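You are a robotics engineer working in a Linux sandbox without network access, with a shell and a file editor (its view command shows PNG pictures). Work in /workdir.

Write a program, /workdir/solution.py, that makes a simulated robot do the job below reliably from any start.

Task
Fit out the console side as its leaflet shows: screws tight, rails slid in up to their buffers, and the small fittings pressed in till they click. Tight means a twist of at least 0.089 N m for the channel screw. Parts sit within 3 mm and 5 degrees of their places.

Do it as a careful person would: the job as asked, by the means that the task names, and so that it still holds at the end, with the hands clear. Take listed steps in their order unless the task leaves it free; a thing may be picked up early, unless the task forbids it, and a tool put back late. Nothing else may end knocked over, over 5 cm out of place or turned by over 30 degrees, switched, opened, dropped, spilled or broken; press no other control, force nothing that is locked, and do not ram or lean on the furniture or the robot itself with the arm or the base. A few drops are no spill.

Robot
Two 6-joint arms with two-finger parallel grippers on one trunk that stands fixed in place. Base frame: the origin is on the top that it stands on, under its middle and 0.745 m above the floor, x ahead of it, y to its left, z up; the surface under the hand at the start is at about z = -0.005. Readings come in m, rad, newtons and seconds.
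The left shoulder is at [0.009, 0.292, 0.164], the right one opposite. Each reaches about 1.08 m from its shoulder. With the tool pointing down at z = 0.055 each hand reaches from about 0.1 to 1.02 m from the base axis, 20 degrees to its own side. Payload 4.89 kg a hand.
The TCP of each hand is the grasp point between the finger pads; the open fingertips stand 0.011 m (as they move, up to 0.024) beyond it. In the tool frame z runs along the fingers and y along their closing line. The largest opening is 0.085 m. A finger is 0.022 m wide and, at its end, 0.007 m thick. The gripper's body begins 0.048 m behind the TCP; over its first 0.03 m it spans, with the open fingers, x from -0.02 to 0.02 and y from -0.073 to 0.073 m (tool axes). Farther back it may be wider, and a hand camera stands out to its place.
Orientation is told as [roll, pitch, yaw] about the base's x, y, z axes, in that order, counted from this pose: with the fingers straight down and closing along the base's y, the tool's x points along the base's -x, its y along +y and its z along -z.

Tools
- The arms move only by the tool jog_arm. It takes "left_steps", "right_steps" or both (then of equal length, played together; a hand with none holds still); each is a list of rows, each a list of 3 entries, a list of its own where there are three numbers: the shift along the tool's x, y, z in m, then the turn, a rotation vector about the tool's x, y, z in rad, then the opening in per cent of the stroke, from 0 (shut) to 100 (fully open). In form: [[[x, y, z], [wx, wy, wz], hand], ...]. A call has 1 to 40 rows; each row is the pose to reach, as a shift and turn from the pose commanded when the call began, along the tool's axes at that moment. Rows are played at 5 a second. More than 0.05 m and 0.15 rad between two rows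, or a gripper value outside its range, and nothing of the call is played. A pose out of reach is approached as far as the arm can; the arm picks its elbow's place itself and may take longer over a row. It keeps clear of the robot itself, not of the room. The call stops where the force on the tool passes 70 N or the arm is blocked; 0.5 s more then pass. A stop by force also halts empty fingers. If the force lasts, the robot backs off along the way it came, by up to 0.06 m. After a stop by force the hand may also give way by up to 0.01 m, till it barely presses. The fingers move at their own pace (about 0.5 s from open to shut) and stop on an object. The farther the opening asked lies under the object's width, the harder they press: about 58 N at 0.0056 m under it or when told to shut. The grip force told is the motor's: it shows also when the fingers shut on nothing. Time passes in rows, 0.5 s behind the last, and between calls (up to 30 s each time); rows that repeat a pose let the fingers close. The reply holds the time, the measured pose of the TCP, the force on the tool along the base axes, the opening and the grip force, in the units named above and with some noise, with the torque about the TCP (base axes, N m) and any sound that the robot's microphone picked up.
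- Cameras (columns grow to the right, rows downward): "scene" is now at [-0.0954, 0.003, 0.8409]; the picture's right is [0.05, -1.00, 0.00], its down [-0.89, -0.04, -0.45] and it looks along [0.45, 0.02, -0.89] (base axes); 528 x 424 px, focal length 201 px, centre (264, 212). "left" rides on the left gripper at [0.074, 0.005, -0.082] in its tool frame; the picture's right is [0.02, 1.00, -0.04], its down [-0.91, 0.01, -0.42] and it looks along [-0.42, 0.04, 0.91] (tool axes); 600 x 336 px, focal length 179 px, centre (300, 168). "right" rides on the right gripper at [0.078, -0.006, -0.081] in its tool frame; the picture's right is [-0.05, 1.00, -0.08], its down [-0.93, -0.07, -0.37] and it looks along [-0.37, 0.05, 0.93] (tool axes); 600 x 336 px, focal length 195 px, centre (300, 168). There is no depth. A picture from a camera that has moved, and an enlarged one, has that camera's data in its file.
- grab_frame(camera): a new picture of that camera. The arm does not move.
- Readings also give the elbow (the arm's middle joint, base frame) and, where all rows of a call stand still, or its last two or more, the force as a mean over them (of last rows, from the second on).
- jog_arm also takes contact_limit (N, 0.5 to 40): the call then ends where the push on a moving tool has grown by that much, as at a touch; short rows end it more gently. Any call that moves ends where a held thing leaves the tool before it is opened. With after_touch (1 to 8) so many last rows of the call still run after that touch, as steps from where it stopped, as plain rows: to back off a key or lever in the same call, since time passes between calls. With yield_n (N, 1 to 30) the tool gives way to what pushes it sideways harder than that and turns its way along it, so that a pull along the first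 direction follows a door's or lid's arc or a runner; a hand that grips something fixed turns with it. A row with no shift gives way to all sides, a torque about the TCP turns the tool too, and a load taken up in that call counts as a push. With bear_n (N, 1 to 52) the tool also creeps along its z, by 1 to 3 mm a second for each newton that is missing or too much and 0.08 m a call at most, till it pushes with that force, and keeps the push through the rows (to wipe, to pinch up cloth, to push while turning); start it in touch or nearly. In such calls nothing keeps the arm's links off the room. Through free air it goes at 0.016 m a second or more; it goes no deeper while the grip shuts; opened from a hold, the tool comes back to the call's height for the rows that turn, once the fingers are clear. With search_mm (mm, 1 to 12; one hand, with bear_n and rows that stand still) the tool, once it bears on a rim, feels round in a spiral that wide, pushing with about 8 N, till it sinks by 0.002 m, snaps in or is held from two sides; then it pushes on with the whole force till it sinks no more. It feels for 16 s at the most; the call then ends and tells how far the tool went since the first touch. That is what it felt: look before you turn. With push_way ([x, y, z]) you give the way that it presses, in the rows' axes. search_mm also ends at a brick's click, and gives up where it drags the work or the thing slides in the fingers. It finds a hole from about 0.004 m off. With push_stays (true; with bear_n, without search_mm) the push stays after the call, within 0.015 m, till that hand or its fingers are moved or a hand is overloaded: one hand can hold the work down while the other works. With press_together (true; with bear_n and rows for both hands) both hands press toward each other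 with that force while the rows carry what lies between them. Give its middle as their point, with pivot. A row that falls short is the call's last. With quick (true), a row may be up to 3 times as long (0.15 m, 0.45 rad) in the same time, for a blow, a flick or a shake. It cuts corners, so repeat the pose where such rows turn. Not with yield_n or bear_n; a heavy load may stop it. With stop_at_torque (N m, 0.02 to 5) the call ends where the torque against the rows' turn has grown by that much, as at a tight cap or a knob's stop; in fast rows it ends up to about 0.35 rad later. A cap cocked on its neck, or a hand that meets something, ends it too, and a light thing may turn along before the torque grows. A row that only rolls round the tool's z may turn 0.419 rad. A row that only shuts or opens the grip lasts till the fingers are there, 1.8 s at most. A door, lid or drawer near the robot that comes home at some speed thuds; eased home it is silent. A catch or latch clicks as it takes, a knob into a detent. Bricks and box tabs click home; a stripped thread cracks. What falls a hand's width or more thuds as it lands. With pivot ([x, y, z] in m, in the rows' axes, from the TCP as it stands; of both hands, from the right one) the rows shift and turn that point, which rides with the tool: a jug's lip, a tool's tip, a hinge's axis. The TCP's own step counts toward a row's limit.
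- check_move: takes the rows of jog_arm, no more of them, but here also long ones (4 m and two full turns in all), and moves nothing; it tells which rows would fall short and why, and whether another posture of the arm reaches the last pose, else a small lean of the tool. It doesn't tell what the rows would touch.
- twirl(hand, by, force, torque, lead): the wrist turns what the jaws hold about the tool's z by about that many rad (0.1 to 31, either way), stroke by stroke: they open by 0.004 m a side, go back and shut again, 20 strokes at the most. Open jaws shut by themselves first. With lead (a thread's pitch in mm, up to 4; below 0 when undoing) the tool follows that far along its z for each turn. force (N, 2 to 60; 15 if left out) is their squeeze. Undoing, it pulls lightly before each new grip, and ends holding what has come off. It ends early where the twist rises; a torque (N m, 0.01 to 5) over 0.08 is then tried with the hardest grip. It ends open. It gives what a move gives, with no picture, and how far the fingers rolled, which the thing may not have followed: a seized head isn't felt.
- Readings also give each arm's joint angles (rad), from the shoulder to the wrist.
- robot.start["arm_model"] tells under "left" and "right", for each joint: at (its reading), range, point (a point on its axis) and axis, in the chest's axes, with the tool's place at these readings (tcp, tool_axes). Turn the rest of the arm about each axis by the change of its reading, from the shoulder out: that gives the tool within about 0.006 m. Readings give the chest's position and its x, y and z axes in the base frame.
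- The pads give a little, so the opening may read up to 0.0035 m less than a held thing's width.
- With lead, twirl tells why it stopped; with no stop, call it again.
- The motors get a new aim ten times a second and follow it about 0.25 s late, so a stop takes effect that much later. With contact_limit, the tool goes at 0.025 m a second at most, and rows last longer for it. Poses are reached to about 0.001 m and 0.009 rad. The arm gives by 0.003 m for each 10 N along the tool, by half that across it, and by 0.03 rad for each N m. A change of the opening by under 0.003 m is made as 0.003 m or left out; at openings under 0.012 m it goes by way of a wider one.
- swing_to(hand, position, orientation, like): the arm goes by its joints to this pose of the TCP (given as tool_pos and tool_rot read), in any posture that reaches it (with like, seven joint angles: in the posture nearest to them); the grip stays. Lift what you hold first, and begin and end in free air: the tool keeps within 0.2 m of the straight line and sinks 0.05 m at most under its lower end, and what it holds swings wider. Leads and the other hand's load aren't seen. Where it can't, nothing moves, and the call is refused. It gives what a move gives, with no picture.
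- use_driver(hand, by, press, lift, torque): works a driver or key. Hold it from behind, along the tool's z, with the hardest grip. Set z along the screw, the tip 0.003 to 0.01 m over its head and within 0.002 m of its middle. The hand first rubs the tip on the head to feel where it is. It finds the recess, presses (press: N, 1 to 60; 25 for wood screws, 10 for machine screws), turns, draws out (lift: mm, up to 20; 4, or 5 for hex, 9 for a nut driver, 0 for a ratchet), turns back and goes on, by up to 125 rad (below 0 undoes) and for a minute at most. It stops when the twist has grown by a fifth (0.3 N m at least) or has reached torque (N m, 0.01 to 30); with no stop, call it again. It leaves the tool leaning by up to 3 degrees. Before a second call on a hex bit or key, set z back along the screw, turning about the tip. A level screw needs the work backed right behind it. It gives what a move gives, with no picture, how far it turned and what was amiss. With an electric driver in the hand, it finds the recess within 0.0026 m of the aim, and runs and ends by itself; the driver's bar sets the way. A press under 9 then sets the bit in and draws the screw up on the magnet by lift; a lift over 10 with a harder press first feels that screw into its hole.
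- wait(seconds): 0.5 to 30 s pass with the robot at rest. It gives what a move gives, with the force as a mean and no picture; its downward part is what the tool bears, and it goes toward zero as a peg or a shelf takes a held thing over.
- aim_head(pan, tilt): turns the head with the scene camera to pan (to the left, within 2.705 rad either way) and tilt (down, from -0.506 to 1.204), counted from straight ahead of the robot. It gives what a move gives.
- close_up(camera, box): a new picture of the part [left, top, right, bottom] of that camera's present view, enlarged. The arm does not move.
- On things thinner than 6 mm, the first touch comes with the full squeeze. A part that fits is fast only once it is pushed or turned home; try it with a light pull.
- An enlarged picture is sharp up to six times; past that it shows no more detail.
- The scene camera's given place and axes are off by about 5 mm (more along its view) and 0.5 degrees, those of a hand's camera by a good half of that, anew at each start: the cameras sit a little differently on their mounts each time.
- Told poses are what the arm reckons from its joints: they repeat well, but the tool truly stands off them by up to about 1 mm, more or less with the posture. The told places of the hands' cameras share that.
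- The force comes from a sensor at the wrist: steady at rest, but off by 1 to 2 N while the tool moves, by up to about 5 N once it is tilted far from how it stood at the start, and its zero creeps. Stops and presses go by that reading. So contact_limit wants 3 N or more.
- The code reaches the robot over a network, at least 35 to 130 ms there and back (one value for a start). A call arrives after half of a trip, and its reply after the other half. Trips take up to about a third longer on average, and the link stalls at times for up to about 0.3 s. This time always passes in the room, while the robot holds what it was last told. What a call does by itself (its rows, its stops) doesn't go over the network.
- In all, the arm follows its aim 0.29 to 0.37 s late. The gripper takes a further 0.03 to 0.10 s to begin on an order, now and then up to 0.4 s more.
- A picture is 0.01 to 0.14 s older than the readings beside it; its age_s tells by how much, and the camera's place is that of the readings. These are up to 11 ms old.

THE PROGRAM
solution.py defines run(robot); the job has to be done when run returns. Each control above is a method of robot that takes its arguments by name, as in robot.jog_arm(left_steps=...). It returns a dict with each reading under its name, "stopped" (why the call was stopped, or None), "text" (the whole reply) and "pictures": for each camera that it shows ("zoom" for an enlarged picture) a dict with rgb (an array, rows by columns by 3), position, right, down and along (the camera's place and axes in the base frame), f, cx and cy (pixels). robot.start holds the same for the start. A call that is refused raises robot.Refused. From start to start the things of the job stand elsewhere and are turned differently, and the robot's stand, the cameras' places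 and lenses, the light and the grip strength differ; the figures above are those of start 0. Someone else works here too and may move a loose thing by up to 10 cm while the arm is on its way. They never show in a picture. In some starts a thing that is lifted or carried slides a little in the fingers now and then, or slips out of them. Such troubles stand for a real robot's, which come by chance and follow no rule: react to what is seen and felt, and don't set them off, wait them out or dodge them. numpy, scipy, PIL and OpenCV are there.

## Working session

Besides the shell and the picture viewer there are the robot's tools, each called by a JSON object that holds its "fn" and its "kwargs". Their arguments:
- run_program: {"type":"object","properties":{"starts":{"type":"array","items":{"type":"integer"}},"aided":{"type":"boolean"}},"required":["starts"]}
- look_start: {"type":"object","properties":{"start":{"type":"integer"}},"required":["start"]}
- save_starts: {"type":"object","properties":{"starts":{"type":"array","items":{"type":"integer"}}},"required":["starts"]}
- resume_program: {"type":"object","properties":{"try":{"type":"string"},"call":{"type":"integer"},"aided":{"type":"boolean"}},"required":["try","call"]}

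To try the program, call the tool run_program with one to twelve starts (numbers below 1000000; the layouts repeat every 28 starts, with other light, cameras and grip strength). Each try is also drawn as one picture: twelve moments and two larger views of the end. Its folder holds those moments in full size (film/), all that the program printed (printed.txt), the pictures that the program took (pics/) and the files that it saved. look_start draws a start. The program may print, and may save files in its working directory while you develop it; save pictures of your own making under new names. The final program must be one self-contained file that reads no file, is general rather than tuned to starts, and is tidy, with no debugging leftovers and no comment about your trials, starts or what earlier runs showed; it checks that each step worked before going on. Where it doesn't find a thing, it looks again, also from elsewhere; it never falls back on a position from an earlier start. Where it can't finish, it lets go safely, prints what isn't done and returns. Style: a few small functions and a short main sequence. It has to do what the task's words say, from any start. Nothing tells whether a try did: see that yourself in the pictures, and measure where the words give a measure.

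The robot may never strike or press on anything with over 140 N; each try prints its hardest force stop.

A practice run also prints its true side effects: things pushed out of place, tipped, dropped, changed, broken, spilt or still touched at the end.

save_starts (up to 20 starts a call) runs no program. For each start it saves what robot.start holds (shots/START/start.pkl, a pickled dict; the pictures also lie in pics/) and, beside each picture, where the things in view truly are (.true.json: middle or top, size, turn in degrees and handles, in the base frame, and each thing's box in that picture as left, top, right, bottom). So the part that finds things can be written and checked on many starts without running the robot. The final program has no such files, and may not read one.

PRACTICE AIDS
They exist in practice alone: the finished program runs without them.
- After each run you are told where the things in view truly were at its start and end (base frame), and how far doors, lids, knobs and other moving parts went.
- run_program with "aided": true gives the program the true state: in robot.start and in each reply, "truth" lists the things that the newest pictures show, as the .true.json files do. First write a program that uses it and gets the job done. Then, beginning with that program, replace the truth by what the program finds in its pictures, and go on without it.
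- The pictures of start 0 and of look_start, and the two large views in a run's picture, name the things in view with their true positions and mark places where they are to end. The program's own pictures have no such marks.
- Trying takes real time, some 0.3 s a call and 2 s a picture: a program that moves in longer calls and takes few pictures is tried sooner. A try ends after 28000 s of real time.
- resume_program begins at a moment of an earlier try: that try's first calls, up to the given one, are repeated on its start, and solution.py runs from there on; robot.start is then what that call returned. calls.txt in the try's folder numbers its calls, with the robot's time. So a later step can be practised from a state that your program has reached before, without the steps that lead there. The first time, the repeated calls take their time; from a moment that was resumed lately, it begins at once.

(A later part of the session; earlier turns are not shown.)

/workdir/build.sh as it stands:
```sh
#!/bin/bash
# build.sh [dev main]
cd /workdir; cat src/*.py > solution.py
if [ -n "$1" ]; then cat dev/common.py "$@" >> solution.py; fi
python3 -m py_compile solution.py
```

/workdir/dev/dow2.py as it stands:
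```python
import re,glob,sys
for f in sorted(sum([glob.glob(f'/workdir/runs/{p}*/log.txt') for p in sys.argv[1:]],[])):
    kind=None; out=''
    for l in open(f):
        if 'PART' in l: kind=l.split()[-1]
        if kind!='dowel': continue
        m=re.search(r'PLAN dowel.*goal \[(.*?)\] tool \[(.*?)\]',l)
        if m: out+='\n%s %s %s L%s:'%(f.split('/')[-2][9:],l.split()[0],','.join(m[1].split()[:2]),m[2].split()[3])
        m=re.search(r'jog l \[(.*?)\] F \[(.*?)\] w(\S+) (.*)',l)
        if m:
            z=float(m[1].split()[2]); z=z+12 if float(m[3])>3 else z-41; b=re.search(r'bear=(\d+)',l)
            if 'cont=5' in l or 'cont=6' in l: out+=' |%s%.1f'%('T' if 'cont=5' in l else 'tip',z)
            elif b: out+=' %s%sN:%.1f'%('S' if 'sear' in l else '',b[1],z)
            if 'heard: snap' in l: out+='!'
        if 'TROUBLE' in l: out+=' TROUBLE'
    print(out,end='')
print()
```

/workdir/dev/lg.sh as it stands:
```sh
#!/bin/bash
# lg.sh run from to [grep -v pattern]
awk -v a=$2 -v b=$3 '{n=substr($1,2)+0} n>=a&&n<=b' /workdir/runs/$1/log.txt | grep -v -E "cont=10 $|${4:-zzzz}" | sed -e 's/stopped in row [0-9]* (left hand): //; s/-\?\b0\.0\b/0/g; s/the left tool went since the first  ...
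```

{"fn": "resume_program", "kwargs": {"try": "070_start416", "call": 776, "aided": true}}

```text
start 416: the program ran to its end; ended at 1363 s after 70 calls; force stops 0; side effects: none; picture: runs/073_start416/film.png
truly, at the start (base frame, m): runner channel middle [0.274, 0.35, 0.007], turned -94.0 degrees; runner rail middle [0.413, 0.312, 0.016], turned -94.0 degrees; runner channel middle [0.345, 0.341, 0.007], turned -98.0 degrees; runner rail middle [0.491, 0.343, 0.016], turned -99.0 degrees; runner buffer middle [0.266, -0.227, 0.021], turned -90.0 degrees; release catch middle [0.306, -0.267, 0.015], turned -99.0 degrees; panel clip middle [0.253, -0.32, 0.015], turned -9.0 degrees; runner buffer middle [0.26, -0.272, 0.021], turned -102.0 degrees; release catch middle [0.292, -0.356, 0.015], turned -99.0 degrees; panel clip middle [0.243, -0.384, 0.015], turned -9.0 degrees; channel screw middle [0.219, -0.224, 0.012], turned -99.0 degrees; electric cross screwdriver middle [0.43, -0.336, 0.153], turned -82.0 degrees; way bar (green end pushed in: it drives in; red: o middle [0.425, -0.337, 0.103], slid to 0.005 (shut -0.005, open 0.005); cross screwdriver middle [0.419, -0.253, 0.095], turned -82.0 degrees; tool block middle [0.425, -0.294, 0.029], turned -82.0 degrees; console side middle [0.326, 0.002, 0.027], turned -99.0 degrees
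truly, at the end (base frame, m): runner channel middle [0.373, 0.016, 0.04], turned -99.0 degrees; runner rail middle [0.285, 0.039, 0.052], turned -99.0 degrees; runner channel middle [0.285, 0.03, 0.04], turned -99.0 degrees; runner rail middle [0.374, 0.025, 0.052], turned -99.0 degrees; runner buffer middle [0.267, -0.082, 0.05], turned -99.0 degrees; release catch middle [0.293, 0.088, 0.056], turned -99.0 degrees; panel clip middle [0.262, -0.12, 0.042], turned 81.0 degrees; runner buffer middle [0.356, -0.095, 0.049], turned -99.0 degrees; release catch middle [0.382, 0.075, 0.056], turned -99.0 degrees; panel clip middle [0.351, -0.134, 0.042], turned 81.0 degrees; fluted dowel middle [0.432, -0.014, 0.039], turned -84.0 degrees; fluted dowel middle [0.415, -0.122, 0.038], turned -99.0 degrees; fluted dowel middle [0.237, 0.127, 0.039], turned -96.0 degrees; fluted dowel middle [0.22, 0.019, 0.039], turned -89.0 degrees; console side middle [0.326, 0.003, 0.027], turned -99.0 degrees; cross screwdriver middle [0.422, -0.253, 0.095], turned -83.0 degrees
truly, parts that move: way bar (green end pushed in: it drives in; red: o slides from -5 (shut) to 5 (open) mm: 5 at the start, 5 to 5 on the way, 5 at the end
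False ['[1 -107 -7 7 144]'] true[-0.5 0.4 4.5]t6
done true[-0.4 -0.6 -0.5]t3
calls 70 cpu 13 real 1596
```

```bash
cd /workdir && W=150 dev/lg.sh 073_start416 0 80 'height'
```

```text
#14 FOLLOW [326.3 2.6 -98.6] true [-0.3 -0.4]
#25 CHANGES 0.4[272 17 -21] 0.4[-226 285 -30] 0.4[180 126 -37]
#34 LOCATE dowel 1.33 [-2 -105 22 173 -36] true[-0.2 -0.2 0.1]t6
#34 PART dowel
#37 PLAN dowel at [1 -107 -7 7 144] tool [-3 -105 34 7 144] c0 w8 goal [0 -107 -12 0 30] tool [0 -107 30 0 30]
#40 spot dowel 1.27 [-0.3 -0.1 0 0 0 0] true[0 0 -0.1]t6
#42 spot dowel 1.61 [0.4 0 0 0 0 0] true[-0.3 0 0]t6
#48 jog l [0.3 -106.7 -7.6] F [1 -0 8] w8.0 bear=8 
#49 jog l [0.3 -106.7 -7.7] F [1 0 10] w8.0 bear=8 
#50 jog l [0.3 -106.7 -7.7] F [1 0 10] w8.0 bear=10 
#51 jog l [0.3 -106.6 -7.7] F [-0 -0 21] w8.0 bear=20 
#57 jog l [0.2 -107.0 47.2] F [-0 -1 1] w0.0 cont=6 touch
#58 jog l [0.1 -107.2 47.0] F [0 -1 10] w0.0 bear=10 
#59 jog l [0.3 -107.1 46.7] F [-1 0 20] w0.0 bear=20 
#60 jog l [0.4 -107.3 46.4] F [-1 -0 30] w0.0 bear=30 
#61 jog l [0 -107.7 41.1] F [-0 -0 37] w0.0 bear=40 heard: snap
#62 jog l [0.1 -107.9 41.0] F [0 1 46] w0.0 bear=45 
```

```bash
cd /workdir; rm -rf bak/src_ctx12a; cp -r src bak/src_ctx12a; ./build.sh && cp solution.py bak/solution_ctx12a.py; ./build.sh dev/log.py; python3 -c "print([n%28 for n in (420,422,423,426,428,429,431,433,434,436,437,439)])"
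```

```text
[0, 2, 3, 6, 8, 9, 11, 13, 14, 16, 17, 19]
```

{"fn": "run_program", "kwargs": {"starts": [420,422,423,426,428,429,431,433,434,436,437,439], "aided": true}}

```text
start 420: the program ran to its end; ended at 1758 s after 1114 calls; force stops 0; side effects: none; picture: runs/074_start420/film.png
truly, at the start (base frame, m): runner channel middle [0.219, 0.39, 0.007], turned -83.0 degrees; runner rail middle [0.395, 0.377, 0.017], turned -75.0 degrees; runner channel middle [0.287, 0.389, 0.007], turned -85.0 degrees; runner rail middle [0.462, 0.373, 0.017], turned -77.0 degrees; runner buffer middle [0.293, -0.17, 0.021], turned -91.0 degrees; release catch middle [0.336, -0.221, 0.016], turned -91.0 degrees; panel clip middle [0.291, -0.28, 0.016], turned -1.0 degrees; runner buffer middle [0.292, -0.21, 0.021], turned -90.0 degrees; release catch middle [0.334, -0.311, 0.016], turned -91.0 degrees; panel clip middle [0.289, -0.345, 0.016], turned -1.0 degrees; channel screw middle [0.245, -0.189, 0.013], turned -91.0 degrees; channel screw middle [0.244, -0.239, 0.013], turned -91.0 degrees; channel screw middle [0.243, -0.289, 0.013], turned -91.0 degrees; channel screw middle [0.241, -0.339, 0.013], turned -91.0 degrees; fluted dowel middle [0.202, -0.163, 0.014], turned -91.0 degrees; fluted dowel middle [0.201, -0.203, 0.014], turned -91.0 degrees
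truly, at the end (base frame, m): runner channel middle [0.367, 0.068, 0.04], turned -91.0 degrees; runner rail middle [0.277, 0.08, 0.052], turned -91.0 degrees; runner channel middle [0.277, 0.071, 0.04], turned -91.0 degrees; runner rail middle [0.366, 0.078, 0.052], turned -91.0 degrees; runner buffer middle [0.275, -0.042, 0.05], turned -91.0 degrees; release catch middle [0.278, 0.13, 0.056], turned -91.0 degrees; panel clip middle [0.274, -0.081, 0.042], turned 89.0 degrees; runner buffer middle [0.364, -0.045, 0.05], turned -91.0 degrees; release catch middle [0.367, 0.128, 0.056], turned -91.0 degrees; panel clip middle [0.364, -0.083, 0.042], turned 89.0 degrees; fluted dowel middle [0.431, 0.156, 0.039], turned 134.0 degrees; fluted dowel middle [0.428, 0.046, 0.039], turned -89.0 degrees; fluted dowel middle [0.426, -0.064, 0.039], turned -87.0 degrees; console side leaflet middle [0.601, 0.112, 0.127], turned -99.0 degrees; console side middle [0.321, 0.049, 0.028], turned -91.0 degrees; cross screwdriver middle [0.5, -0.194, 0.096], turned -121.0 degrees
truly, parts that move: way bar (green end pushed in: it drives in; red: o slides from -5 (shut) to 5 (open) mm: 5 at the start, 5 to 5 on the way, 5 at the end; electric cross screwdriver shaft turns from 0 (shut) to 360 (open) degrees: 0.1 at the start, -7546.5 to 0.1 on the way, -7546.5 at the end
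#655 STOP stopped in row 21 (left hand): the held thing left the tool; the commanded pose is now the measured one
#655 TROUBLE the left arm was stopped in row 21 (left hand): the held thing left the tool; the commanded pose is 
A fresh attempt with the dowel: the left arm was stopped in row 21 (left hand): the held thing left the tool; the commanded pose is now the measured one.
#917 STOP stopped in row 10 (left hand): the held thing left the tool; the commanded pose is now the measured one
#917 TROUBLE the left arm was stopped in row 10 (left hand): the held thing left the tool; the commanded pose is 
A fresh attempt with the dowel: the left arm was stopped in row 10 (left hand): the held thing left the tool; the commanded pose is now the measured one.
#942 not taken dowel w18.0 False
#1051 TROUBLE the dowel does not click in
A fresh attempt with the dowel: the dowel does not click in.
The console side is fitted out.
calls 1114 cpu 200 real 2305

start 422: the program ran to its end; ended at 1346 s after 891 calls; force stops 0; side effects: none; picture: runs/074_start422/film.png
truly, at the start (base frame, m): runner channel middle [0.212, 0.383, 0.004], turned -90.0 degrees; runner rail middle [0.359, 0.39, 0.014], turned -90.0 degrees; runner channel middle [0.276, 0.39, 0.004], turned -92.0 degrees; runner rail middle [0.432, 0.368, 0.014], turned -86.0 degrees; runner buffer middle [0.315, -0.165, 0.018], turned -72.0 degrees; release catch middle [0.335, -0.216, 0.013], turned -90.0 degrees; panel clip middle [0.291, -0.277, 0.013], turned 0.0 degrees; runner buffer middle [0.295, -0.206, 0.018], turned -89.0 degrees; release catch middle [0.336, -0.306, 0.013], turned -90.0 degrees; panel clip middle [0.292, -0.342, 0.013], turned 0.0 degrees; channel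 screw middle [0.243, -0.187, 0.01], turned -90.0 degrees; channel screw middle [0.243, -0.237, 0.01], turned -90.0 degrees; channel screw middle [0.244, -0.287, 0.01], turned -90.0 degrees; channel screw middle [0.244, -0.337, 0.01], turned -90.0 degrees; electric cross screwdriver middle [0.428, -0.286, 0.151], turned -82.0 degrees; way bar (green end pushed in: it drives in; red: o middle [0.423, -0.286, 0.1], slid to 0.005 (shut -0.005, open 0.005)
truly, at the end (base frame, m): runner channel middle [0.358, 0.075, 0.037], turned -89.0 degrees; runner rail middle [0.357, 0.084, 0.049], turned -89.0 degrees; runner channel middle [0.268, 0.074, 0.037], turned -90.0 degrees; runner rail middle [0.267, 0.083, 0.049], turned -90.0 degrees; runner buffer middle [0.269, -0.039, 0.047], turned -90.0 degrees; release catch middle [0.357, 0.134, 0.053], turned -90.0 degrees; panel clip middle [0.269, -0.078, 0.039], turned 90.0 degrees; runner buffer middle [0.359, -0.038, 0.047], turned -90.0 degrees; release catch middle [0.267, 0.133, 0.053], turned -90.0 degrees; panel clip middle [0.359, -0.077, 0.039], turned 90.0 degrees; fluted dowel middle [0.419, 0.164, 0.036], turned -91.0 degrees; fluted dowel middle [0.42, 0.054, 0.036], turned -89.0 degrees; fluted dowel middle [0.421, -0.056, 0.036], turned -100.0 degrees; console side leaflet middle [0.571, 0.22, 0.124], turned -90.0 degrees; console side middle [0.313, 0.053, 0.025], turned -90.0 degrees; cross screwdriver middle [0.418, -0.202, 0.093], turned -82.0 degrees
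truly, parts that move: way bar (green end pushed in: it drives in; red: o slides from -5 (shut) to 5 (open) mm: 5 at the start, 5 to 5 on the way, 5 at the end; electric cross screwdriver shaft turns from 0 (shut) to 360 (open) degrees: 0.1 at the start, 0.1 to 0.1 on the way, 0.1 at the end
#143 not taken channel w55.2 False
#713 not taken dowel w18.0 True
The console side is fitted out.
calls 891 cpu 94 real 1841

start 423: the program ran to its end; ended at 1265 s after 840 calls; force stops 0; side effects: none; picture: runs/074_start423/film.png
truly, at the start (base frame, m): runner channel middle [0.189, 0.327, 0.008], turned -95.0 degrees; runner rail middle [0.343, 0.335, 0.017], turned -87.0 degrees; runner channel middle [0.279, 0.323, 0.008], turned -88.0 degrees; runner rail middle [0.453, 0.368, 0.017], turned -102.0 degrees; runner buffer middle [0.296, -0.221, 0.022], turned -101.0 degrees; release catch middle [0.359, -0.269, 0.016], turned -87.0 degrees; panel clip middle [0.318, -0.331, 0.016], turned 3.0 degrees; runner buffer middle [0.317, -0.261, 0.022], turned -99.0 degrees; release catch middle [0.364, -0.359, 0.016], turned -87.0 degrees; panel clip middle [0.322, -0.396, 0.016], turned 3.0 degrees; fluted dowel middle [0.221, -0.221, 0.014], turned -87.0 degrees; fluted dowel middle [0.223, -0.261, 0.014], turned -87.0 degrees; fluted dowel middle [0.225, -0.301, 0.014], turned -87.0 degrees; fluted dowel middle [0.228, -0.341, 0.014], turned -87.0 degrees; fluted dowel middle [0.23, -0.381, 0.014], turned -87.0 degrees; cross screwdriver middle [0.563, -0.212, 0.096], turned -95.0 degrees
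truly, at the end (base frame, m): runner channel middle [0.368, 0.023, 0.041], turned -87.0 degrees; runner rail middle [0.277, 0.027, 0.052], turned -87.0 degrees; runner channel middle [0.278, 0.018, 0.041], turned -87.0 degrees; runner rail middle [0.366, 0.032, 0.052], turned -87.0 degrees; runner buffer middle [0.284, -0.095, 0.05], turned -87.0 degrees; release catch middle [0.274, 0.077, 0.057], turned -87.0 degrees; panel clip middle [0.286, -0.134, 0.042], turned 93.0 degrees; runner buffer middle [0.374, -0.09, 0.05], turned -87.0 degrees; release catch middle [0.364, 0.082, 0.057], turned -87.0 degrees; panel clip middle [0.376, -0.129, 0.042], turned 93.0 degrees; fluted dowel middle [0.425, 0.115, 0.039], turned -90.0 degrees; fluted dowel middle [0.431, 0.005, 0.039], turned -85.0 degrees; fluted dowel middle [0.437, -0.105, 0.039], turned -90.0 degrees; console side middle [0.324, -0.001, 0.028], turned -87.0 degrees; console side leaflet middle [0.633, 0.114, 0.128], turned -87.0 degrees; cross screwdriver middle [0.563, -0.212, 0.096], turned -95.0 degrees
truly, parts that move: way bar (green end pushed in: it drives in; red: o slides from -5 (shut) to 5 (open) mm: 5 at the start, 5 to 5 on the way, 5 at the end; electric cross screwdriver shaft turns from 0 (shut) to 360 (open) degrees: 0.1 at the start, 0.1 to 0.1 on the way, 0.1 at the end
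#122 not taken channel w55.1 True
The console side is fitted out.
calls 840 cpu 84 real 1727

start 426: the program ran to its end; ended at 1312 s after 843 calls; force stops 0; side effects: none; picture: runs/074_start426/film.png
truly, at the start (base frame, m): runner channel middle [0.221, 0.362, 0.005], turned -98.0 degrees; runner rail middle [0.394, 0.359, 0.014], turned -89.0 degrees; runner channel middle [0.318, 0.347, 0.005], turned -97.0 degrees; runner rail middle [0.466, 0.355, 0.014], turned -89.0 degrees; runner buffer middle [0.315, -0.191, 0.019], turned -89.0 degrees; release catch middle [0.327, -0.242, 0.013], turned -94.0 degrees; panel clip middle [0.279, -0.3, 0.013], turned -4.0 degrees; runner buffer middle [0.276, -0.214, 0.019], turned -105.0 degrees; release catch middle [0.321, -0.332, 0.013], turned -94.0 degrees; panel clip middle [0.275, -0.364, 0.013], turned -4.0 degrees; channel screw middle [0.234, -0.257, 0.01], turned -94.0 degrees; fluted dowel middle [0.196, -0.179, 0.011], turned -94.0 degrees; fluted dowel middle [0.193, -0.219, 0.011], turned -94.0 degrees; fluted dowel middle [0.191, -0.259, 0.011], turned -94.0 degrees; fluted dowel middle [0.188, -0.299, 0.011], turned -94.0 degrees; fluted dowel middle [0.186, -0.339, 0.011], turned -94.0 degrees
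truly, at the end (base frame, m): runner channel middle [0.369, 0.046, 0.038], turned -94.0 degrees; runner rail middle [0.28, 0.061, 0.049], turned -94.0 degrees; runner channel middle [0.28, 0.052, 0.038], turned -94.0 degrees; runner rail middle [0.369, 0.055, 0.049], turned -94.0 degrees; runner buffer middle [0.273, -0.061, 0.047], turned -94.0 degrees; release catch middle [0.283, 0.111, 0.054], turned -94.0 degrees; panel clip middle [0.27, -0.1, 0.039], turned 87.0 degrees; runner buffer middle [0.362, -0.067, 0.047], turned -93.0 degrees; release catch middle [0.373, 0.105, 0.054], turned -94.0 degrees; panel clip middle [0.36, -0.106, 0.039], turned 87.0 degrees; fluted dowel middle [0.43, 0.021, 0.037], turned -97.0 degrees; fluted dowel middle [0.437, 0.131, 0.036], turned -94.0 degrees; fluted dowel middle [0.423, -0.089, 0.036], turned -90.0 degrees; console side leaflet middle [0.592, 0.106, 0.125], turned -97.0 degrees; console side middle [0.323, 0.028, 0.025], turned -94.0 degrees; cross screwdriver middle [0.514, -0.192, 0.093], turned -88.0 degrees
truly, parts that move: way bar (green end pushed in: it drives in; red: o slides from -5 (shut) to 5 (open) mm: 5 at the start, 5 to 5 on the way, 5 at the end; electric cross screwdriver shaft turns from 0 (shut) to 360 (open) degrees: 0.1 at the start, 0.1 to 0.1 on the way, 0.1 at the end
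The console side is fitted out.
calls 843 cpu 83 real 1852

start 428: the program ran to its end; ended at 1252 s after 837 calls; force stops 0; side effects: none; picture: runs/074_start428/film.png
truly, at the start (base frame, m): runner channel middle [0.2, 0.369, 0.009], turned -86.0 degrees; runner rail middle [0.366, 0.391, 0.018], turned -86.0 degrees; runner channel middle [0.29, 0.381, 0.009], turned -84.0 degrees; runner rail middle [0.462, 0.416, 0.018], turned -90.0 degrees; runner buffer middle [0.368, -0.18, 0.023], turned -68.0 degrees; release catch middle [0.404, -0.216, 0.017], turned -84.0 degrees; panel clip middle [0.366, -0.28, 0.017], turned 6.0 degrees; runner buffer middle [0.367, -0.231, 0.023], turned -97.0 degrees; release catch middle [0.413, -0.305, 0.017], turned -84.0 degrees; panel clip middle [0.373, -0.345, 0.017], turned 6.0 degrees; channel screw middle [0.309, -0.196, 0.014], turned -84.0 degrees; channel screw middle [0.314, -0.245, 0.014], turned -84.0 degrees; fluted dowel middle [0.263, -0.175, 0.015], turned -84.0 degrees; fluted dowel middle [0.268, -0.215, 0.015], turned -84.0 degrees; fluted dowel middle [0.272, -0.255, 0.015], turned -84.0 degrees; fluted dowel middle [0.276, -0.295, 0.015], turned -84.0 degrees
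truly, at the end (base frame, m): runner channel middle [0.397, 0.076, 0.042], turned -84.0 degrees; runner rail middle [0.306, 0.075, 0.054], turned -84.0 degrees; runner channel middle [0.307, 0.066, 0.042], turned -84.0 degrees; runner rail middle [0.396, 0.086, 0.054], turned -84.0 degrees; runner buffer middle [0.319, -0.046, 0.051], turned -84.0 degrees; release catch middle [0.3, 0.125, 0.058], turned -83.0 degrees; panel clip middle [0.324, -0.085, 0.043], turned 97.0 degrees; runner buffer middle [0.409, -0.037, 0.051], turned -84.0 degrees; release catch middle [0.39, 0.135, 0.058], turned -84.0 degrees; panel clip middle [0.413, -0.075, 0.043], turned 96.0 degrees; channel screw middle [0.3, 0.136, 0.037], turned -130.0 degrees; fluted dowel middle [0.449, 0.171, 0.04], turned -83.0 degrees; fluted dowel middle [0.461, 0.062, 0.041], turned -79.0 degrees; console side middle [0.354, 0.05, 0.029], turned -84.0 degrees; console side leaflet middle [0.641, 0.224, 0.129], turned -82.0 degrees; cross screwdriver middle [0.509, -0.253, 0.097], turned -99.0 degrees
truly, parts that move: way bar (green end pushed in: it drives in; red: o slides from -5 (shut) to 5 (open) mm: 5 at the start, 5 to 5 on the way, 5 at the end; electric cross screwdriver shaft turns from 0 (shut) to 360 (open) degrees: 0.1 at the start, 0.1 to 0.1 on the way, 0.1 at the end
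#125 not taken channel w55.2 True
The console side is fitted out.
calls 837 cpu 88 real 1694

start 429: the program ran to its end; ended at 1592 s after 1035 calls; force stops 0; side effects: none; picture: runs/074_start429/film.png
truly, at the start (base frame, m): runner channel middle [0.241, 0.362, 0.008], turned -86.0 degrees; runner rail middle [0.397, 0.344, 0.018], turned -91.0 degrees; runner channel middle [0.319, 0.356, 0.008], turned -93.0 degrees; runner rail middle [0.482, 0.33, 0.018], turned -109.0 degrees; runner buffer middle [0.269, -0.195, 0.022], turned -102.0 degrees; release catch middle [0.307, -0.25, 0.017], turned -97.0 degrees; panel clip middle [0.257, -0.304, 0.017], turned -7.0 degrees; runner buffer middle [0.271, -0.237, 0.022], turned -123.0 degrees; release catch middle [0.297, -0.339, 0.017], turned -97.0 degrees; panel clip middle [0.249, -0.369, 0.017], turned -7.0 degrees; channel screw middle [0.22, -0.209, 0.014], turned -97.0 degrees; channel screw middle [0.214, -0.259, 0.014], turned -97.0 degrees; channel screw middle [0.208, -0.308, 0.014], turned -97.0 degrees; channel screw middle [0.202, -0.358, 0.014], turned -97.0 degrees; cross screwdriver middle [0.472, -0.23, 0.097], turned -69.0 degrees; console side leaflet middle [0.614, 0.11, 0.128], turned -95.0 degrees
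truly, at the end (base frame, m): runner channel middle [0.366, 0.036, 0.041], turned -97.0 degrees; runner rail middle [0.277, 0.057, 0.053], turned -97.0 degrees; runner channel middle [0.277, 0.047, 0.041], turned -97.0 degrees; runner rail middle [0.366, 0.045, 0.053], turned -97.0 degrees; runner buffer middle [0.264, -0.065, 0.051], turned -97.0 degrees; release catch middle [0.283, 0.106, 0.057], turned -97.0 degrees; panel clip middle [0.259, -0.104, 0.043], turned 83.0 degrees; runner buffer middle [0.353, -0.076, 0.051], turned -97.0 degrees; release catch middle [0.372, 0.095, 0.057], turned -97.0 degrees; panel clip middle [0.348, -0.115, 0.043], turned 84.0 degrees; channel screw middle [0.285, 0.116, 0.036], turned -151.0 degrees; fluted dowel middle [0.438, 0.117, 0.04], turned -93.0 degrees; fluted dowel middle [0.425, 0.008, 0.04], turned -84.0 degrees; fluted dowel middle [0.412, -0.101, 0.04], turned -98.0 degrees; console side leaflet middle [0.614, 0.11, 0.128], turned -95.0 degrees; console side middle [0.319, 0.021, 0.029], turned -97.0 degrees
truly, parts that move: way bar (green end pushed in: it drives in; red: o slides from -5 (shut) to 5 (open) mm: 5 at the start, 5 to 5 on the way, 5 at the end; electric cross screwdriver shaft turns from 0 (shut) to 360 (open) degrees: 0.1 at the start, -7542.6 to 0.1 on the way, -7542.6 at the end
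#120 not taken channel w55.3 True
#862 TROUBLE the dowel does not click in
A fresh attempt with the dowel: the dowel does not click in.
The console side is fitted out.
calls 1035 cpu 237 real 2184

start 431: the program ran to its end; ended at 1314 s after 844 calls; force stops 0; side effects: none; picture: runs/074_start431/film.png
truly, at the start (base frame, m): runner channel middle [0.18, 0.397, 0.01], turned -97.0 degrees; runner rail middle [0.35, 0.411, 0.019], turned -79.0 degrees; runner channel middle [0.272, 0.41, 0.01], turned -84.0 degrees; runner rail middle [0.442, 0.391, 0.019], turned -97.0 degrees; runner buffer middle [0.296, -0.137, 0.023], turned -99.0 degrees; release catch middle [0.32, -0.196, 0.018], turned -90.0 degrees; panel clip middle [0.276, -0.256, 0.018], turned 0.0 degrees; runner buffer middle [0.278, -0.182, 0.023], turned -98.0 degrees; release catch middle [0.32, -0.286, 0.018], turned -90.0 degrees; panel clip middle [0.275, -0.321, 0.018], turned 0.0 degrees; electric cross screwdriver middle [0.52, -0.228, 0.156], turned -106.0 degrees; way bar (green end pushed in: it drives in; red: o middle [0.516, -0.227, 0.105], slid to 0.005 (shut -0.005, open 0.005); cross screwdriver middle [0.545, -0.148, 0.098], turned -106.0 degrees; electric cross screwdriver shaft middle [0.521, -0.228, 0.052], turned to 0.1 degrees (shut 0.0, open 360.0); console side leaflet middle [0.59, 0.162, 0.13], turned -84.0 degrees; tool block middle [0.533, -0.187, 0.032], turned -106.0 degrees
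truly, at the end (base frame, m): runner channel middle [0.346, 0.094, 0.043], turned -90.0 degrees; runner rail middle [0.346, 0.103, 0.054], turned -90.0 degrees; runner channel middle [0.256, 0.094, 0.043], turned -90.0 degrees; runner rail middle [0.256, 0.104, 0.054], turned -91.0 degrees; runner buffer middle [0.255, -0.019, 0.052], turned -91.0 degrees; release catch middle [0.256, 0.154, 0.059], turned -91.0 degrees; panel clip middle [0.255, -0.058, 0.044], turned 90.0 degrees; runner buffer middle [0.346, -0.019, 0.052], turned -91.0 degrees; release catch middle [0.346, 0.153, 0.059], turned -90.0 degrees; panel clip middle [0.345, -0.058, 0.044], turned 89.0 degrees; fluted dowel middle [0.409, 0.183, 0.041], turned -98.0 degrees; fluted dowel middle [0.408, 0.073, 0.041], turned -93.0 degrees; fluted dowel middle [0.407, -0.037, 0.041], turned -89.0 degrees; console side leaflet middle [0.59, 0.162, 0.13], turned -84.0 degrees; console side middle [0.301, 0.073, 0.03], turned -90.0 degrees; cross screwdriver middle [0.544, -0.148, 0.098], turned -106.0 degrees
truly, parts that move: way bar (green end pushed in: it drives in; red: o slides from -5 (shut) to 5 (open) mm: 5 at the start, 5 to 5 on the way, 5 at the end; electric cross screwdriver shaft turns from 0 (shut) to 360 (open) degrees: 0.1 at the start, -7636.1 to 0.1 on the way, -7636.1 at the end
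The console side is fitted out.
calls 844 cpu 82 real 1860

start 433: the program ran to its end; ended at 1357 s after 919 calls; force stops 0; side effects: none; picture: runs/074_start433/film.png
truly, at the start (base frame, m): runner channel middle [0.19, 0.402, 0.008], turned -100.0 degrees; runner rail middle [0.361, 0.406, 0.018], turned -83.0 degrees; runner channel middle [0.279, 0.4, 0.008], turned -89.0 degrees; runner rail middle [0.448, 0.381, 0.018], turned -103.0 degrees; runner buffer middle [0.273, -0.138, 0.022], turned -103.0 degrees; release catch middle [0.317, -0.2, 0.017], turned -92.0 degrees; panel clip middle [0.271, -0.259, 0.017], turned -2.0 degrees; runner buffer middle [0.273, -0.199, 0.022], turned -92.0 degrees; release catch middle [0.314, -0.29, 0.017], turned -92.0 degrees; panel clip middle [0.27, -0.324, 0.017], turned -2.0 degrees; console side leaflet middle [0.614, 0.131, 0.128], turned -92.0 degrees; electric cross screwdriver middle [0.532, -0.249, 0.155], turned -107.0 degrees; cross screwdriver middle [0.558, -0.169, 0.097], turned -107.0 degrees; way bar (green end pushed in: it drives in; red: o middle [0.528, -0.248, 0.104], slid to 0.005 (shut -0.005, open 0.005); electric cross screwdriver shaft middle [0.533, -0.249, 0.051], turned to 0.1 degrees (shut 0.0, open 360.0); console side middle [0.304, 0.07, 0.029], turned -92.0 degrees
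truly, at the end (base frame, m): runner channel middle [0.349, 0.09, 0.041], turned -92.0 degrees; runner rail middle [0.349, 0.099, 0.053], turned -92.0 degrees; runner channel middle [0.259, 0.092, 0.041], turned -92.0 degrees; runner rail middle [0.259, 0.101, 0.053], turned -92.0 degrees; runner buffer middle [0.256, -0.021, 0.051], turned -92.0 degrees; release catch middle [0.26, 0.151, 0.057], turned -92.0 degrees; panel clip middle [0.255, -0.06, 0.043], turned 90.0 degrees; runner buffer middle [0.346, -0.023, 0.051], turned -91.0 degrees; release catch middle [0.35, 0.149, 0.057], turned -91.0 degrees; panel clip middle [0.345, -0.062, 0.043], turned 89.0 degrees; channel screw middle [0.261, 0.162, 0.036], turned -145.0 degrees; fluted dowel middle [0.413, 0.177, 0.04], turned -106.0 degrees; fluted dowel middle [0.41, 0.067, 0.04], turned -100.0 degrees; fluted dowel middle [0.407, -0.043, 0.04], turned -92.0 degrees; console side leaflet middle [0.614, 0.131, 0.128], turned -92.0 degrees; console side middle [0.304, 0.07, 0.029], turned -92.0 degrees
truly, parts that move: way bar (green end pushed in: it drives in; red: o slides from -5 (shut) to 5 (open) mm: 5 at the start, 5 to 5 on the way, 5 at the end; electric cross screwdriver shaft turns from 0 (shut) to 360 (open) degrees: 0.1 at the start, -7636.9 to 0.1 on the way, -7636.9 at the end
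#654 TROUBLE the dowel meets something on its way
A fresh attempt with the dowel: the dowel meets something on its way.
The console side is fitted out.
calls 919 cpu 95 real 1945

start 434: the program ran to its end; ended at 1401 s after 926 calls; force stops 0; side effects: none; picture: runs/074_start434/film.png
truly, at the start (base frame, m): runner channel middle [0.222, 0.368, 0.007], turned -106.0 degrees; runner rail middle [0.415, 0.408, 0.016], turned -83.0 degrees; runner channel middle [0.324, 0.379, 0.007], turned -99.0 degrees; runner rail middle [0.471, 0.423, 0.016], turned -82.0 degrees; runner buffer middle [0.376, -0.172, 0.021], turned -96.0 degrees; release catch middle [0.397, -0.218, 0.015], turned -87.0 degrees; panel clip middle [0.356, -0.28, 0.015], turned 3.0 degrees; runner buffer middle [0.358, -0.204, 0.021], turned -95.0 degrees; release catch middle [0.401, -0.308, 0.015], turned -87.0 degrees; panel clip middle [0.359, -0.345, 0.015], turned 3.0 degrees; channel screw middle [0.303, -0.193, 0.012], turned -87.0 degrees; channel screw middle [0.306, -0.243, 0.012], turned -87.0 degrees; channel screw middle [0.308, -0.293, 0.012], turned -87.0 degrees; fluted dowel middle [0.259, -0.17, 0.013], turned -87.0 degrees; fluted dowel middle [0.261, -0.21, 0.013], turned -87.0 degrees; fluted dowel middle [0.263, -0.25, 0.013], turned -87.0 degrees
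truly, at the end (base frame, m): runner channel middle [0.407, 0.073, 0.04], turned -87.0 degrees; runner rail middle [0.316, 0.078, 0.052], turned -87.0 degrees; runner channel middle [0.317, 0.069, 0.04], turned -87.0 degrees; runner rail middle [0.406, 0.082, 0.052], turned -87.0 degrees; runner buffer middle [0.323, -0.044, 0.049], turned -87.0 degrees; release catch middle [0.313, 0.128, 0.056], turned -87.0 degrees; panel clip middle [0.324, -0.083, 0.041], turned 94.0 degrees; runner buffer middle [0.412, -0.04, 0.049], turned -88.0 degrees; release catch middle [0.404, 0.132, 0.056], turned -87.0 degrees; panel clip middle [0.414, -0.078, 0.041], turned 93.0 degrees; fluted dowel middle [0.464, 0.165, 0.039], turned -82.0 degrees; fluted dowel middle [0.47, 0.056, 0.038], turned -86.0 degrees; fluted dowel middle [0.475, -0.054, 0.039], turned -83.0 degrees; console side leaflet middle [0.653, 0.186, 0.127], turned -90.0 degrees; console side middle [0.363, 0.05, 0.027], turned -87.0 degrees; cross screwdriver middle [0.567, -0.208, 0.095], turned -97.0 degrees
truly, parts that move: way bar (green end pushed in: it drives in; red: o slides from -5 (shut) to 5 (open) mm: 5 at the start, 5 to 5 on the way, 5 at the end; electric cross screwdriver shaft turns from 0 (shut) to 360 (open) degrees: 0.1 at the start, -7532.3 to 0.1 on the way, -7532.3 at the end
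#656 STOP stopped in row 5 (left hand): the held thing left the tool; the commanded pose is now the measured one
#656 TROUBLE the left arm was stopped in row 5 (left hand): the held thing left the tool; the commanded pose is n
A fresh attempt with the dowel: the left arm was stopped in row 5 (left hand): the held thing left the tool; the commanded pose is now the measured one.
The console side is fitted out.
calls 926 cpu 116 real 1852

start 436: the program ran to its end; ended at 1256 s after 806 calls; force stops 0; side effects: none; picture: runs/074_start436/film.png
truly, at the start (base frame, m): runner channel middle [0.174, 0.233, 0.003], turned -77.0 degrees; runner rail middle [0.362, 0.282, 0.013], turned -82.0 degrees; runner channel middle [0.251, 0.244, 0.003], turned -78.0 degrees; runner rail middle [0.426, 0.256, 0.013], turned -83.0 degrees; runner buffer middle [0.349, -0.292, 0.017], turned -92.0 degrees; release catch middle [0.384, -0.35, 0.012], turned -84.0 degrees; panel clip middle [0.347, -0.414, 0.012], turned 6.0 degrees; runner buffer middle [0.328, -0.34, 0.017], turned -85.0 degrees; release catch middle [0.394, -0.439, 0.012], turned -84.0 degrees; panel clip middle [0.354, -0.479, 0.012], turned 6.0 degrees; channel screw middle [0.289, -0.33, 0.009], turned -84.0 degrees; channel screw middle [0.295, -0.38, 0.009], turned -84.0 degrees; channel screw middle [0.3, -0.43, 0.009], turned -84.0 degrees; channel screw middle [0.306, -0.479, 0.009], turned -84.0 degrees; fluted dowel middle [0.244, -0.31, 0.01], turned -84.0 degrees; fluted dowel middle [0.248, -0.35, 0.01], turned -84.0 degrees
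truly, at the end (base frame, m): runner channel middle [0.377, -0.059, 0.036], turned -84.0 degrees; runner rail middle [0.375, -0.05, 0.048], turned -84.0 degrees; runner channel middle [0.287, -0.068, 0.036], turned -84.0 degrees; runner rail middle [0.286, -0.059, 0.048], turned -84.0 degrees; runner buffer middle [0.3, -0.181, 0.046], turned -84.0 degrees; release catch middle [0.281, -0.01, 0.052], turned -84.0 degrees; panel clip middle [0.304, -0.219, 0.038], turned 96.0 degrees; runner buffer middle [0.389, -0.171, 0.046], turned -84.0 degrees; release catch middle [0.37, 0.0, 0.052], turned -83.0 degrees; panel clip middle [0.393, -0.21, 0.038], turned 96.0 degrees; fluted dowel middle [0.428, 0.037, 0.035], turned -79.0 degrees; fluted dowel middle [0.44, -0.073, 0.035], turned -83.0 degrees; fluted dowel middle [0.453, -0.182, 0.035], turned -87.0 degrees; console side leaflet middle [0.587, 0.047, 0.123], turned -84.0 degrees; console side middle [0.334, -0.084, 0.024], turned -84.0 degrees; cross screwdriver middle [0.519, -0.343, 0.092], turned -101.0 degrees
truly, parts that move: way bar (green end pushed in: it drives in; red: o slides from -5 (shut) to 5 (open) mm: 5 at the start, 5 to 5 on the way, 5 at the end; electric cross screwdriver shaft turns from 0 (shut) to 360 (open) degrees: 0.1 at the start, -7596.6 to 0.1 on the way, -7596.6 at the end
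The console side is fitted out.
calls 806 cpu 83 real 1716

start 437: the program ran to its end; ended at 1264 s after 888 calls; force stops 0; side effects: none; picture: runs/074_start437/film.png
truly, at the start (base frame, m): runner channel middle [0.197, 0.392, 0.003], turned -87.0 degrees; runner rail middle [0.341, 0.396, 0.012], turned -88.0 degrees; runner channel middle [0.275, 0.398, 0.003], turned -90.0 degrees; runner rail middle [0.422, 0.396, 0.012], turned -80.0 degrees; runner buffer middle [0.304, -0.142, 0.017], turned -87.0 degrees; release catch middle [0.324, -0.204, 0.011], turned -89.0 degrees; panel clip middle [0.281, -0.265, 0.011], turned 1.0 degrees; runner buffer middle [0.282, -0.188, 0.017], turned -131.0 degrees; release catch middle [0.325, -0.294, 0.011], turned -89.0 degrees; panel clip middle [0.282, -0.33, 0.011], turned 1.0 degrees; channel screw middle [0.231, -0.175, 0.008], turned -89.0 degrees; channel screw middle [0.232, -0.225, 0.008], turned -89.0 degrees; channel screw middle [0.233, -0.275, 0.008], turned -89.0 degrees; channel screw middle [0.234, -0.325, 0.008], turned -89.0 degrees; fluted dowel middle [0.188, -0.151, 0.009], turned -89.0 degrees; fluted dowel middle [0.188, -0.191, 0.009], turned -89.0 degrees
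truly, at the end (base frame, m): runner channel middle [0.343, 0.087, 0.036], turned -89.0 degrees; runner rail middle [0.252, 0.095, 0.048], turned -89.0 degrees; runner channel middle [0.253, 0.085, 0.036], turned -89.0 degrees; runner rail middle [0.343, 0.096, 0.048], turned -89.0 degrees; runner buffer middle [0.255, -0.027, 0.046], turned -89.0 degrees; release catch middle [0.252, 0.145, 0.052], turned -89.0 degrees; panel clip middle [0.256, -0.066, 0.038], turned 91.0 degrees; runner buffer middle [0.345, -0.026, 0.046], turned -89.0 degrees; release catch middle [0.342, 0.146, 0.052], turned -89.0 degrees; panel clip middle [0.346, -0.065, 0.038], turned 90.0 degrees; channel screw middle [0.252, 0.156, 0.031], turned -138.0 degrees; fluted dowel middle [0.404, 0.177, 0.035], turned -93.0 degrees; fluted dowel middle [0.406, 0.067, 0.035], turned -89.0 degrees; fluted dowel middle [0.407, -0.043, 0.035], turned -85.0 degrees; console side leaflet middle [0.593, 0.099, 0.123], turned -85.0 degrees; console side middle [0.299, 0.065, 0.023], turned -89.0 degrees
truly, parts that move: electric cross screwdriver shaft turns from 0 (shut) to 360 (open) degrees: 0.1 at the start, -1840.9 to 0.1 on the way, -1840.9 at the end; way bar (green end pushed in: it drives in; red: o slides from -5 (shut) to 5 (open) mm: 5 at the start, 5 to 5 on the way, 5 at the end
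The console side is fitted out.
calls 888 cpu 82 real 1728

start 439: the program ran to its end; ended at 1280 s after 829 calls; force stops 0; side effects: none; picture: runs/074_start439/film.png
truly, at the start (base frame, m): runner channel middle [0.209, 0.388, 0.006], turned -94.0 degrees; runner rail middle [0.363, 0.377, 0.015], turned -94.0 degrees; runner channel middle [0.291, 0.388, 0.006], turned -100.0 degrees; runner rail middle [0.423, 0.383, 0.015], turned -91.0 degrees; runner buffer middle [0.27, -0.145, 0.02], turned -92.0 degrees; release catch middle [0.307, -0.207, 0.014], turned -92.0 degrees; panel clip middle [0.26, -0.265, 0.014], turned -2.0 degrees; runner buffer middle [0.271, -0.185, 0.02], turned -82.0 degrees; release catch middle [0.303, -0.297, 0.014], turned -92.0 degrees; panel clip middle [0.257, -0.33, 0.014], turned -2.0 degrees; electric cross screwdriver middle [0.492, -0.27, 0.152], turned -74.0 degrees; way bar (green end pushed in: it drives in; red: o middle [0.487, -0.271, 0.102], slid to 0.005 (shut -0.005, open 0.005); cross screwdriver middle [0.47, -0.189, 0.094], turned -74.0 degrees; console side leaflet middle [0.578, 0.165, 0.126], turned -86.0 degrees; console side middle [0.298, 0.064, 0.026], turned -92.0 degrees; tool block middle [0.481, -0.228, 0.028], turned -74.0 degrees
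truly, at the end (base frame, m): runner channel middle [0.344, 0.082, 0.039], turned -93.0 degrees; runner rail middle [0.254, 0.096, 0.051], turned -92.0 degrees; runner channel middle [0.254, 0.086, 0.039], turned -92.0 degrees; runner rail middle [0.344, 0.091, 0.051], turned -93.0 degrees; runner buffer middle [0.249, -0.027, 0.049], turned -92.0 degrees; release catch middle [0.256, 0.146, 0.055], turned -93.0 degrees; panel clip middle [0.247, -0.066, 0.041], turned 87.0 degrees; runner buffer middle [0.339, -0.031, 0.048], turned -92.0 degrees; release catch middle [0.346, 0.141, 0.055], turned -93.0 degrees; panel clip middle [0.337, -0.07, 0.041], turned 87.0 degrees; fluted dowel middle [0.41, 0.168, 0.037], turned -88.0 degrees; fluted dowel middle [0.405, 0.059, 0.038], turned -89.0 degrees; fluted dowel middle [0.4, -0.051, 0.038], turned -95.0 degrees; console side leaflet middle [0.578, 0.165, 0.126], turned -86.0 degrees; console side middle [0.298, 0.063, 0.026], turned -93.0 degrees; cross screwdriver middle [0.47, -0.189, 0.094], turned -74.0 degrees
truly, parts that move: way bar (green end pushed in: it drives in; red: o slides from -5 (shut) to 5 (open) mm: 5 at the start, 5 to 5 on the way, 5 at the end; electric cross screwdriver shaft turns from 0 (shut) to 360 (open) degrees: 0.1 at the start, -7524.8 to 0.1 on the way, -7524.8 at the end
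The console side is fitted out.
calls 829 cpu 83 real 1737
```

```bash
cd /workdir; for s in 422 437; do grep -A1 "   driver" runs/074_start$s/log.txt | grep -v '^--' | cut -c1-200; done; W=160 dev/lg.sh 074_start420 1005 1052 'height|spot'; echo; W=160 dev/lg.sh 074_start429 825 863 'height'; echo;  W=160 dev/lg.sh 074_start433 635 665 'height'
```

```text
#317    driver heard: click | turned: 0.0 | stopped: the twist has grown [-0.12, -0.1, 0.17]
#317    height 4.2
#326    driver heard: click | turned: 0.0 | stopped: the twist has grown [-0.08, -0.09, 0.16]
#326    height 4.7
#335    driver heard: click | turned: 0.0 | stopped: the twist has grown [-0.01, -0.07, 0.07]
#335    height 4.9
#344    driver heard: click | turned: 0.0 | stopped: the twist has grown [-0.09, -0.11, 0.05]
#344    height 4.4
#296    driver heard: click | turned: 0.0 | stopped: the twist has grown [-0.03, 0.0, 0.07]
#296    height 4.9
#305    driver heard: click | turned: 0.0 | stopped: the twist has grown [0.05, 0.03, 0.08]
#305    height 5.2
#314    driver heard: click | turned: 0.0 | stopped: the twist has grown [0.03, 0.03, 0.14]
#314    height 5.2
#323    driver heard: click | turned: 0.0 | stopped: the twist has grown [0.04, -0.03, 0.07]
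#323    height 5.4
#1008 CHANGES 0.7[-224 103 -16] 0.7[237 -106 -21] 0.5[-56 135 -17]
#1014 find dowel 0.56[254 -114] 0.36[261 14] 0.35[348 19]
#1014 find dowel 0.53[254 -114]
#1017 PLAN dowel at [254 -114 -38 0 13] tool [254 -114 4 0 13] c0 w8 goal [110 -107 -12 0 15] tool [110 -107 30 0 15]
#1030 check_load dowel 0.17 [0 0 0 0 0 0] true[9.5 -0.3 12.2]t0
#1032 jog l [110.1 -106.8 -12.0] F [0 -1 1] w7.5 cont=5 touch
#1033 jog l [110.1 -106.7 -12.1] F [2 -0 10] w7.5 bear=10 
#1034 jog l [110.2 -106.7 -12.1] F [-2 2 21] w7.5 bear=20 
#1040 jog l [110.2 -107.1 53.7] F [0 0 2] w0.0 cont=6 touch
#1041 jog l [110.0 -107.0 53.5] F [-0 0 10] w0.0 bear=10 
#1042 jog l [110.0 -107.2 53.3] F [-1 2 20] w0.0 bear=20 
#1043 jog l [110.3 -107.3 53.0] F [-1 3 32] w0.0 bear=30 
#1044 jog l [109.5 -107.4 52.9] F [-2 4 44] w0.0 bear=40 
#1045 jog l [109.3 -107.4 52.8] F [-3 4 54] w0.0 bear=52 
#1046 jog l [109.7 -107.3 52.9] F [-2 5 46] w0.0 bear=45 
#1047 jog l [110.6 -106.6 52.9] F [-2 4 46] w0.0 bear=45 
#1048 jog l [109.7 -107.0 52.6] F [-2 4 53] w0.0 bear=50 
#1049 jog l [109.8 -107.0 52.7] F [-1 2 45] w0.0 bear=45 
#1051 !! TROUBLE the dowel does not click in

#827 check_load dowel 0.35 [0 -0.4 0 0 0 0] true[-0.8 0 0.4]t1
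#829 jog l [110.1 -107.0 0] F [-1 0 -2] w8.0 cont=5 touch
#830 jog l [109.9 -106.1 -0.4] F [-1 -1 7] w8.0 bear=8 
#831 jog l [109.4 -106.9 -0.6] F [-1 2 8] w8.0 bear=8 
#838 check_load dowel 0.50 [0 -0.2 0 0 0 0] true[-1.5 0.1 0.3]t2
#840 jog l [110.6 -106.8 -0.7] F [-1 -0 -1] w8.0 cont=5 touch
#841 jog l [110.3 -106.6 -0.8] F [-0 -1 7] w8.0 bear=8 
#842 jog l [109.9 -107.1 -1.5] F [-0 -1 7] w7.7 bear=8 
#849 check_load dowel 0.61 [0 0.6 -0.2 0 0 0] true[-1.0 -1.0 1.6]t3
#851 jog l [110.4 -106.3 -1.5] F [-1 -0 -2] w7.7 cont=5 touch
#852 jog l [109.6 -106.7 -1.5] F [-0 -2 6] w7.7 bear=8 
#853 jog l [110.6 -106.6 -2.6] F [-0 -1 7] w7.7 bear=8 
#854 jog l [110.5 -106.5 -2.6] F [-0 -1 10] w7.7 bear=10 
#855 jog l [110.5 -106.6 -2.7] F [0 -2 21] w7.7 bear=20 
#861 jog l [109.8 -107.1 40.0] F [-1 1 -1] w0.0 cont=6 
#862 !! TROUBLE the dowel does not click in

#637 find dowel 0.87[215 -114] 0.77[255 -114] 0.76[294 -114] 0.74[334 -114] 0.73[374 -114] 0.62[414 -114] 0.39[385 -23]
#637 find dowel 0.85[215 -114] 0.78[294 -114] 0.76[334 -114] 0.76[255 -114] 0.73[374 -114] 0.61[414 -114]
#640 PLAN dowel at [215 -114 -38 0 8] tool [215 -114 4 0 8] c0 w8 goal [-110 107 -12 0 15] tool [-110 107 30 0 15]
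#643 spot dowel 0.89 [-0.8 -0.1 0 0 0 0] true[1.1 -0.6 0.5]t0
#645 spot dowel 0.82 [0.1 -0.1 0 0 0 0] true[1.0 -0.5 0.5]t0
#653 check_load dowel 1.17 [0 0.4 -0.1 0 0 0] true[0.8 -0.7 0.5]t0
#654 jog l [-109.7 106.0 7.8] F [0 1 1] w0.0 cont=10 touch
#654 !! TROUBLE the dowel meets something on its way
```

```bash
cd /workdir && W=150 dev/lg.sh 074_start420 900 1031 'height|bear|cont=6' ; python3 dev/dow2.py 074 | grep -E "\|T(11\.[3-9]|1[2-9])" | cut -c1-100
```

```text
#902 PART dowel
#905 PLAN dowel at [374 -113 -38 0 6] tool [374 -113 4 0 6] c0 w8 goal [-0 -107 -12 0 0] tool [-0 -107 30 0 0]
#908 spot dowel 0.68 [-0.1 -0.6 0 0 0 0] true[-0.2 0.3 0.2]t0
#910 spot dowel 0.77 [0.4 0.1 0 0 0 0] true[-0.7 0.2 0.2]t0
#917 jog l [193.8 -110.5 32.0] F [-0 -0 0] w0.0 the held thing left the tool
#917 !! STOP the held thing left the tool
#917 !! TROUBLE the left arm was the held thing left the tool
#930 CHANGES 0.8[-224 99 -16] 0.8[79 141 -27] 0.7[291 -110 -21]
#933 PLAN dowel at [375 -114 -38 0 6] tool [375 -114 4 0 6] c0 w8 goal [-0 -107 -12 0 0] tool [-0 -107 30 0 0]
#936 spot dowel 0.66 [-0.7 -0.1 0 0 0 0] true[39.8 -4.1 0.2]t0
#938 spot dowel 0.55 [0 0.1 0 0 0 0] 
#942 !! not taken dowel w18.0 False
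#946 PLAN dowel at [414 -113 -38 0 24] tool [414 -113 4 0 24] c1 w8 goal [-0 -107 -12 0 30] tool [-0 -107 30 0 30]
#949 spot dowel 0.73 [0.8 -0.7 0 0 0 0] true[-1.1 0.2 0.2]t0
#951 spot dowel 0.83 [-0.3 -0.2 0 0 0 0] true[-0.7 0.4 0.2]t0
#959 check_load dowel 1.10 [0 0.1 -0.4 0 0 0] true[-0.5 -0.2 0.5]t1
#961 jog l [0.3 -106.9 -2.4] F [2 -1 -0] w8.1 cont=5 touch
#978 PART dowel
#984 find dowel 0.55[263 -112] 0.48[347 17] 0.35[359 17]
#984 find dowel 0.59[263 -112] 0.47[347 17] 0.45[214 -113] 0.41[295 -113] 0.35[359 17] 0.32[276 16] 0.31[264 17]
#993 CHANGES 0.7[168 7 -26] 0.7[291 -109 -21] 0.6[345 22 -21]
#999 find dowel 0.49[261 -118] 0.42[260 20] 0.41[282 21] 0.35[258 -106]
#999 find dowel 0.57[263 -112] 0.49[282 21] 0.48[260 20] 0.45[347 21] 0.39[367 21] 0.36[356 21] 0.31[268 20]
#1008 CHANGES 0.7[-224 103 -16] 0.7[237 -106 -21] 0.5[-56 135 -17]
#1014 find dowel 0.56[254 -114] 0.36[261 14] 0.35[348 19]
#1014 find dowel 0.53[254 -114]
#1017 PLAN dowel at [254 -114 -38 0 13] tool [254 -114 4 0 13] c0 w8 goal [110 -107 -12 0 15] tool [110 -107 30 0 15]
#1020 spot dowel 0.66 [-0.7 0 0 0 0 0] true[9.2 -0.2 12.2]t0
#1022 spot dowel 0.55 [-0.3 0.3 0 0 0 0] true[9.5 -0.5 12.2]t0
#1030 check_load dowel 0.17 [0 0 0 0 0 0] true[9.5 -0.3 12.2]t0
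420 #697 131,-77 L0: |T16.0
420 #750 -110,107 L0: |T11.5 8N:11.3 8N:11.2 |T11.3 8N:11.1 8N:10.9 |T11.0 8N:11.0 8N:6.6 10N:4.7 20
426 #632 -110,107 L0: |T11.7 8N:11.6 8N:6.5 10N:5.7 20N:4.0 |tip5.1 10N:4.9 20N:4.6 30N:-0.2! 45N:-0
429 #814 110,-107 L38: |T12.0 8N:11.6 8N:11.4 |T11.3 8N:11.2 8N:10.5 |T10.5 8N:10.5 8N:9.4 10N:9.4 2
429 #898 -40,-95 L2: |T16.7
429 #940 131,-77 L0: |T16.0
433 #679 -110,107 L0: |T16.0 8N:15.8 8N:15.6 |T15.4 8N:15.3 8N:14.8 |T14.6 8N:14.8 8N:9.7 10N:9.2 20
436 #766 110,-107 L20: |T11.5 8N:5.5 10N:5.4 20N:3.5 |tip4.9 10N:4.6 20N:4.3 30N:-0.2! 45N:-0.4
437 #748 110,107 L0: |T11.7 8N:6.3 10N:5.8 20N:3.5 |tip4.5 10N:4.3 20N:4.0 30N:-0.3! 45N:-0.5
```

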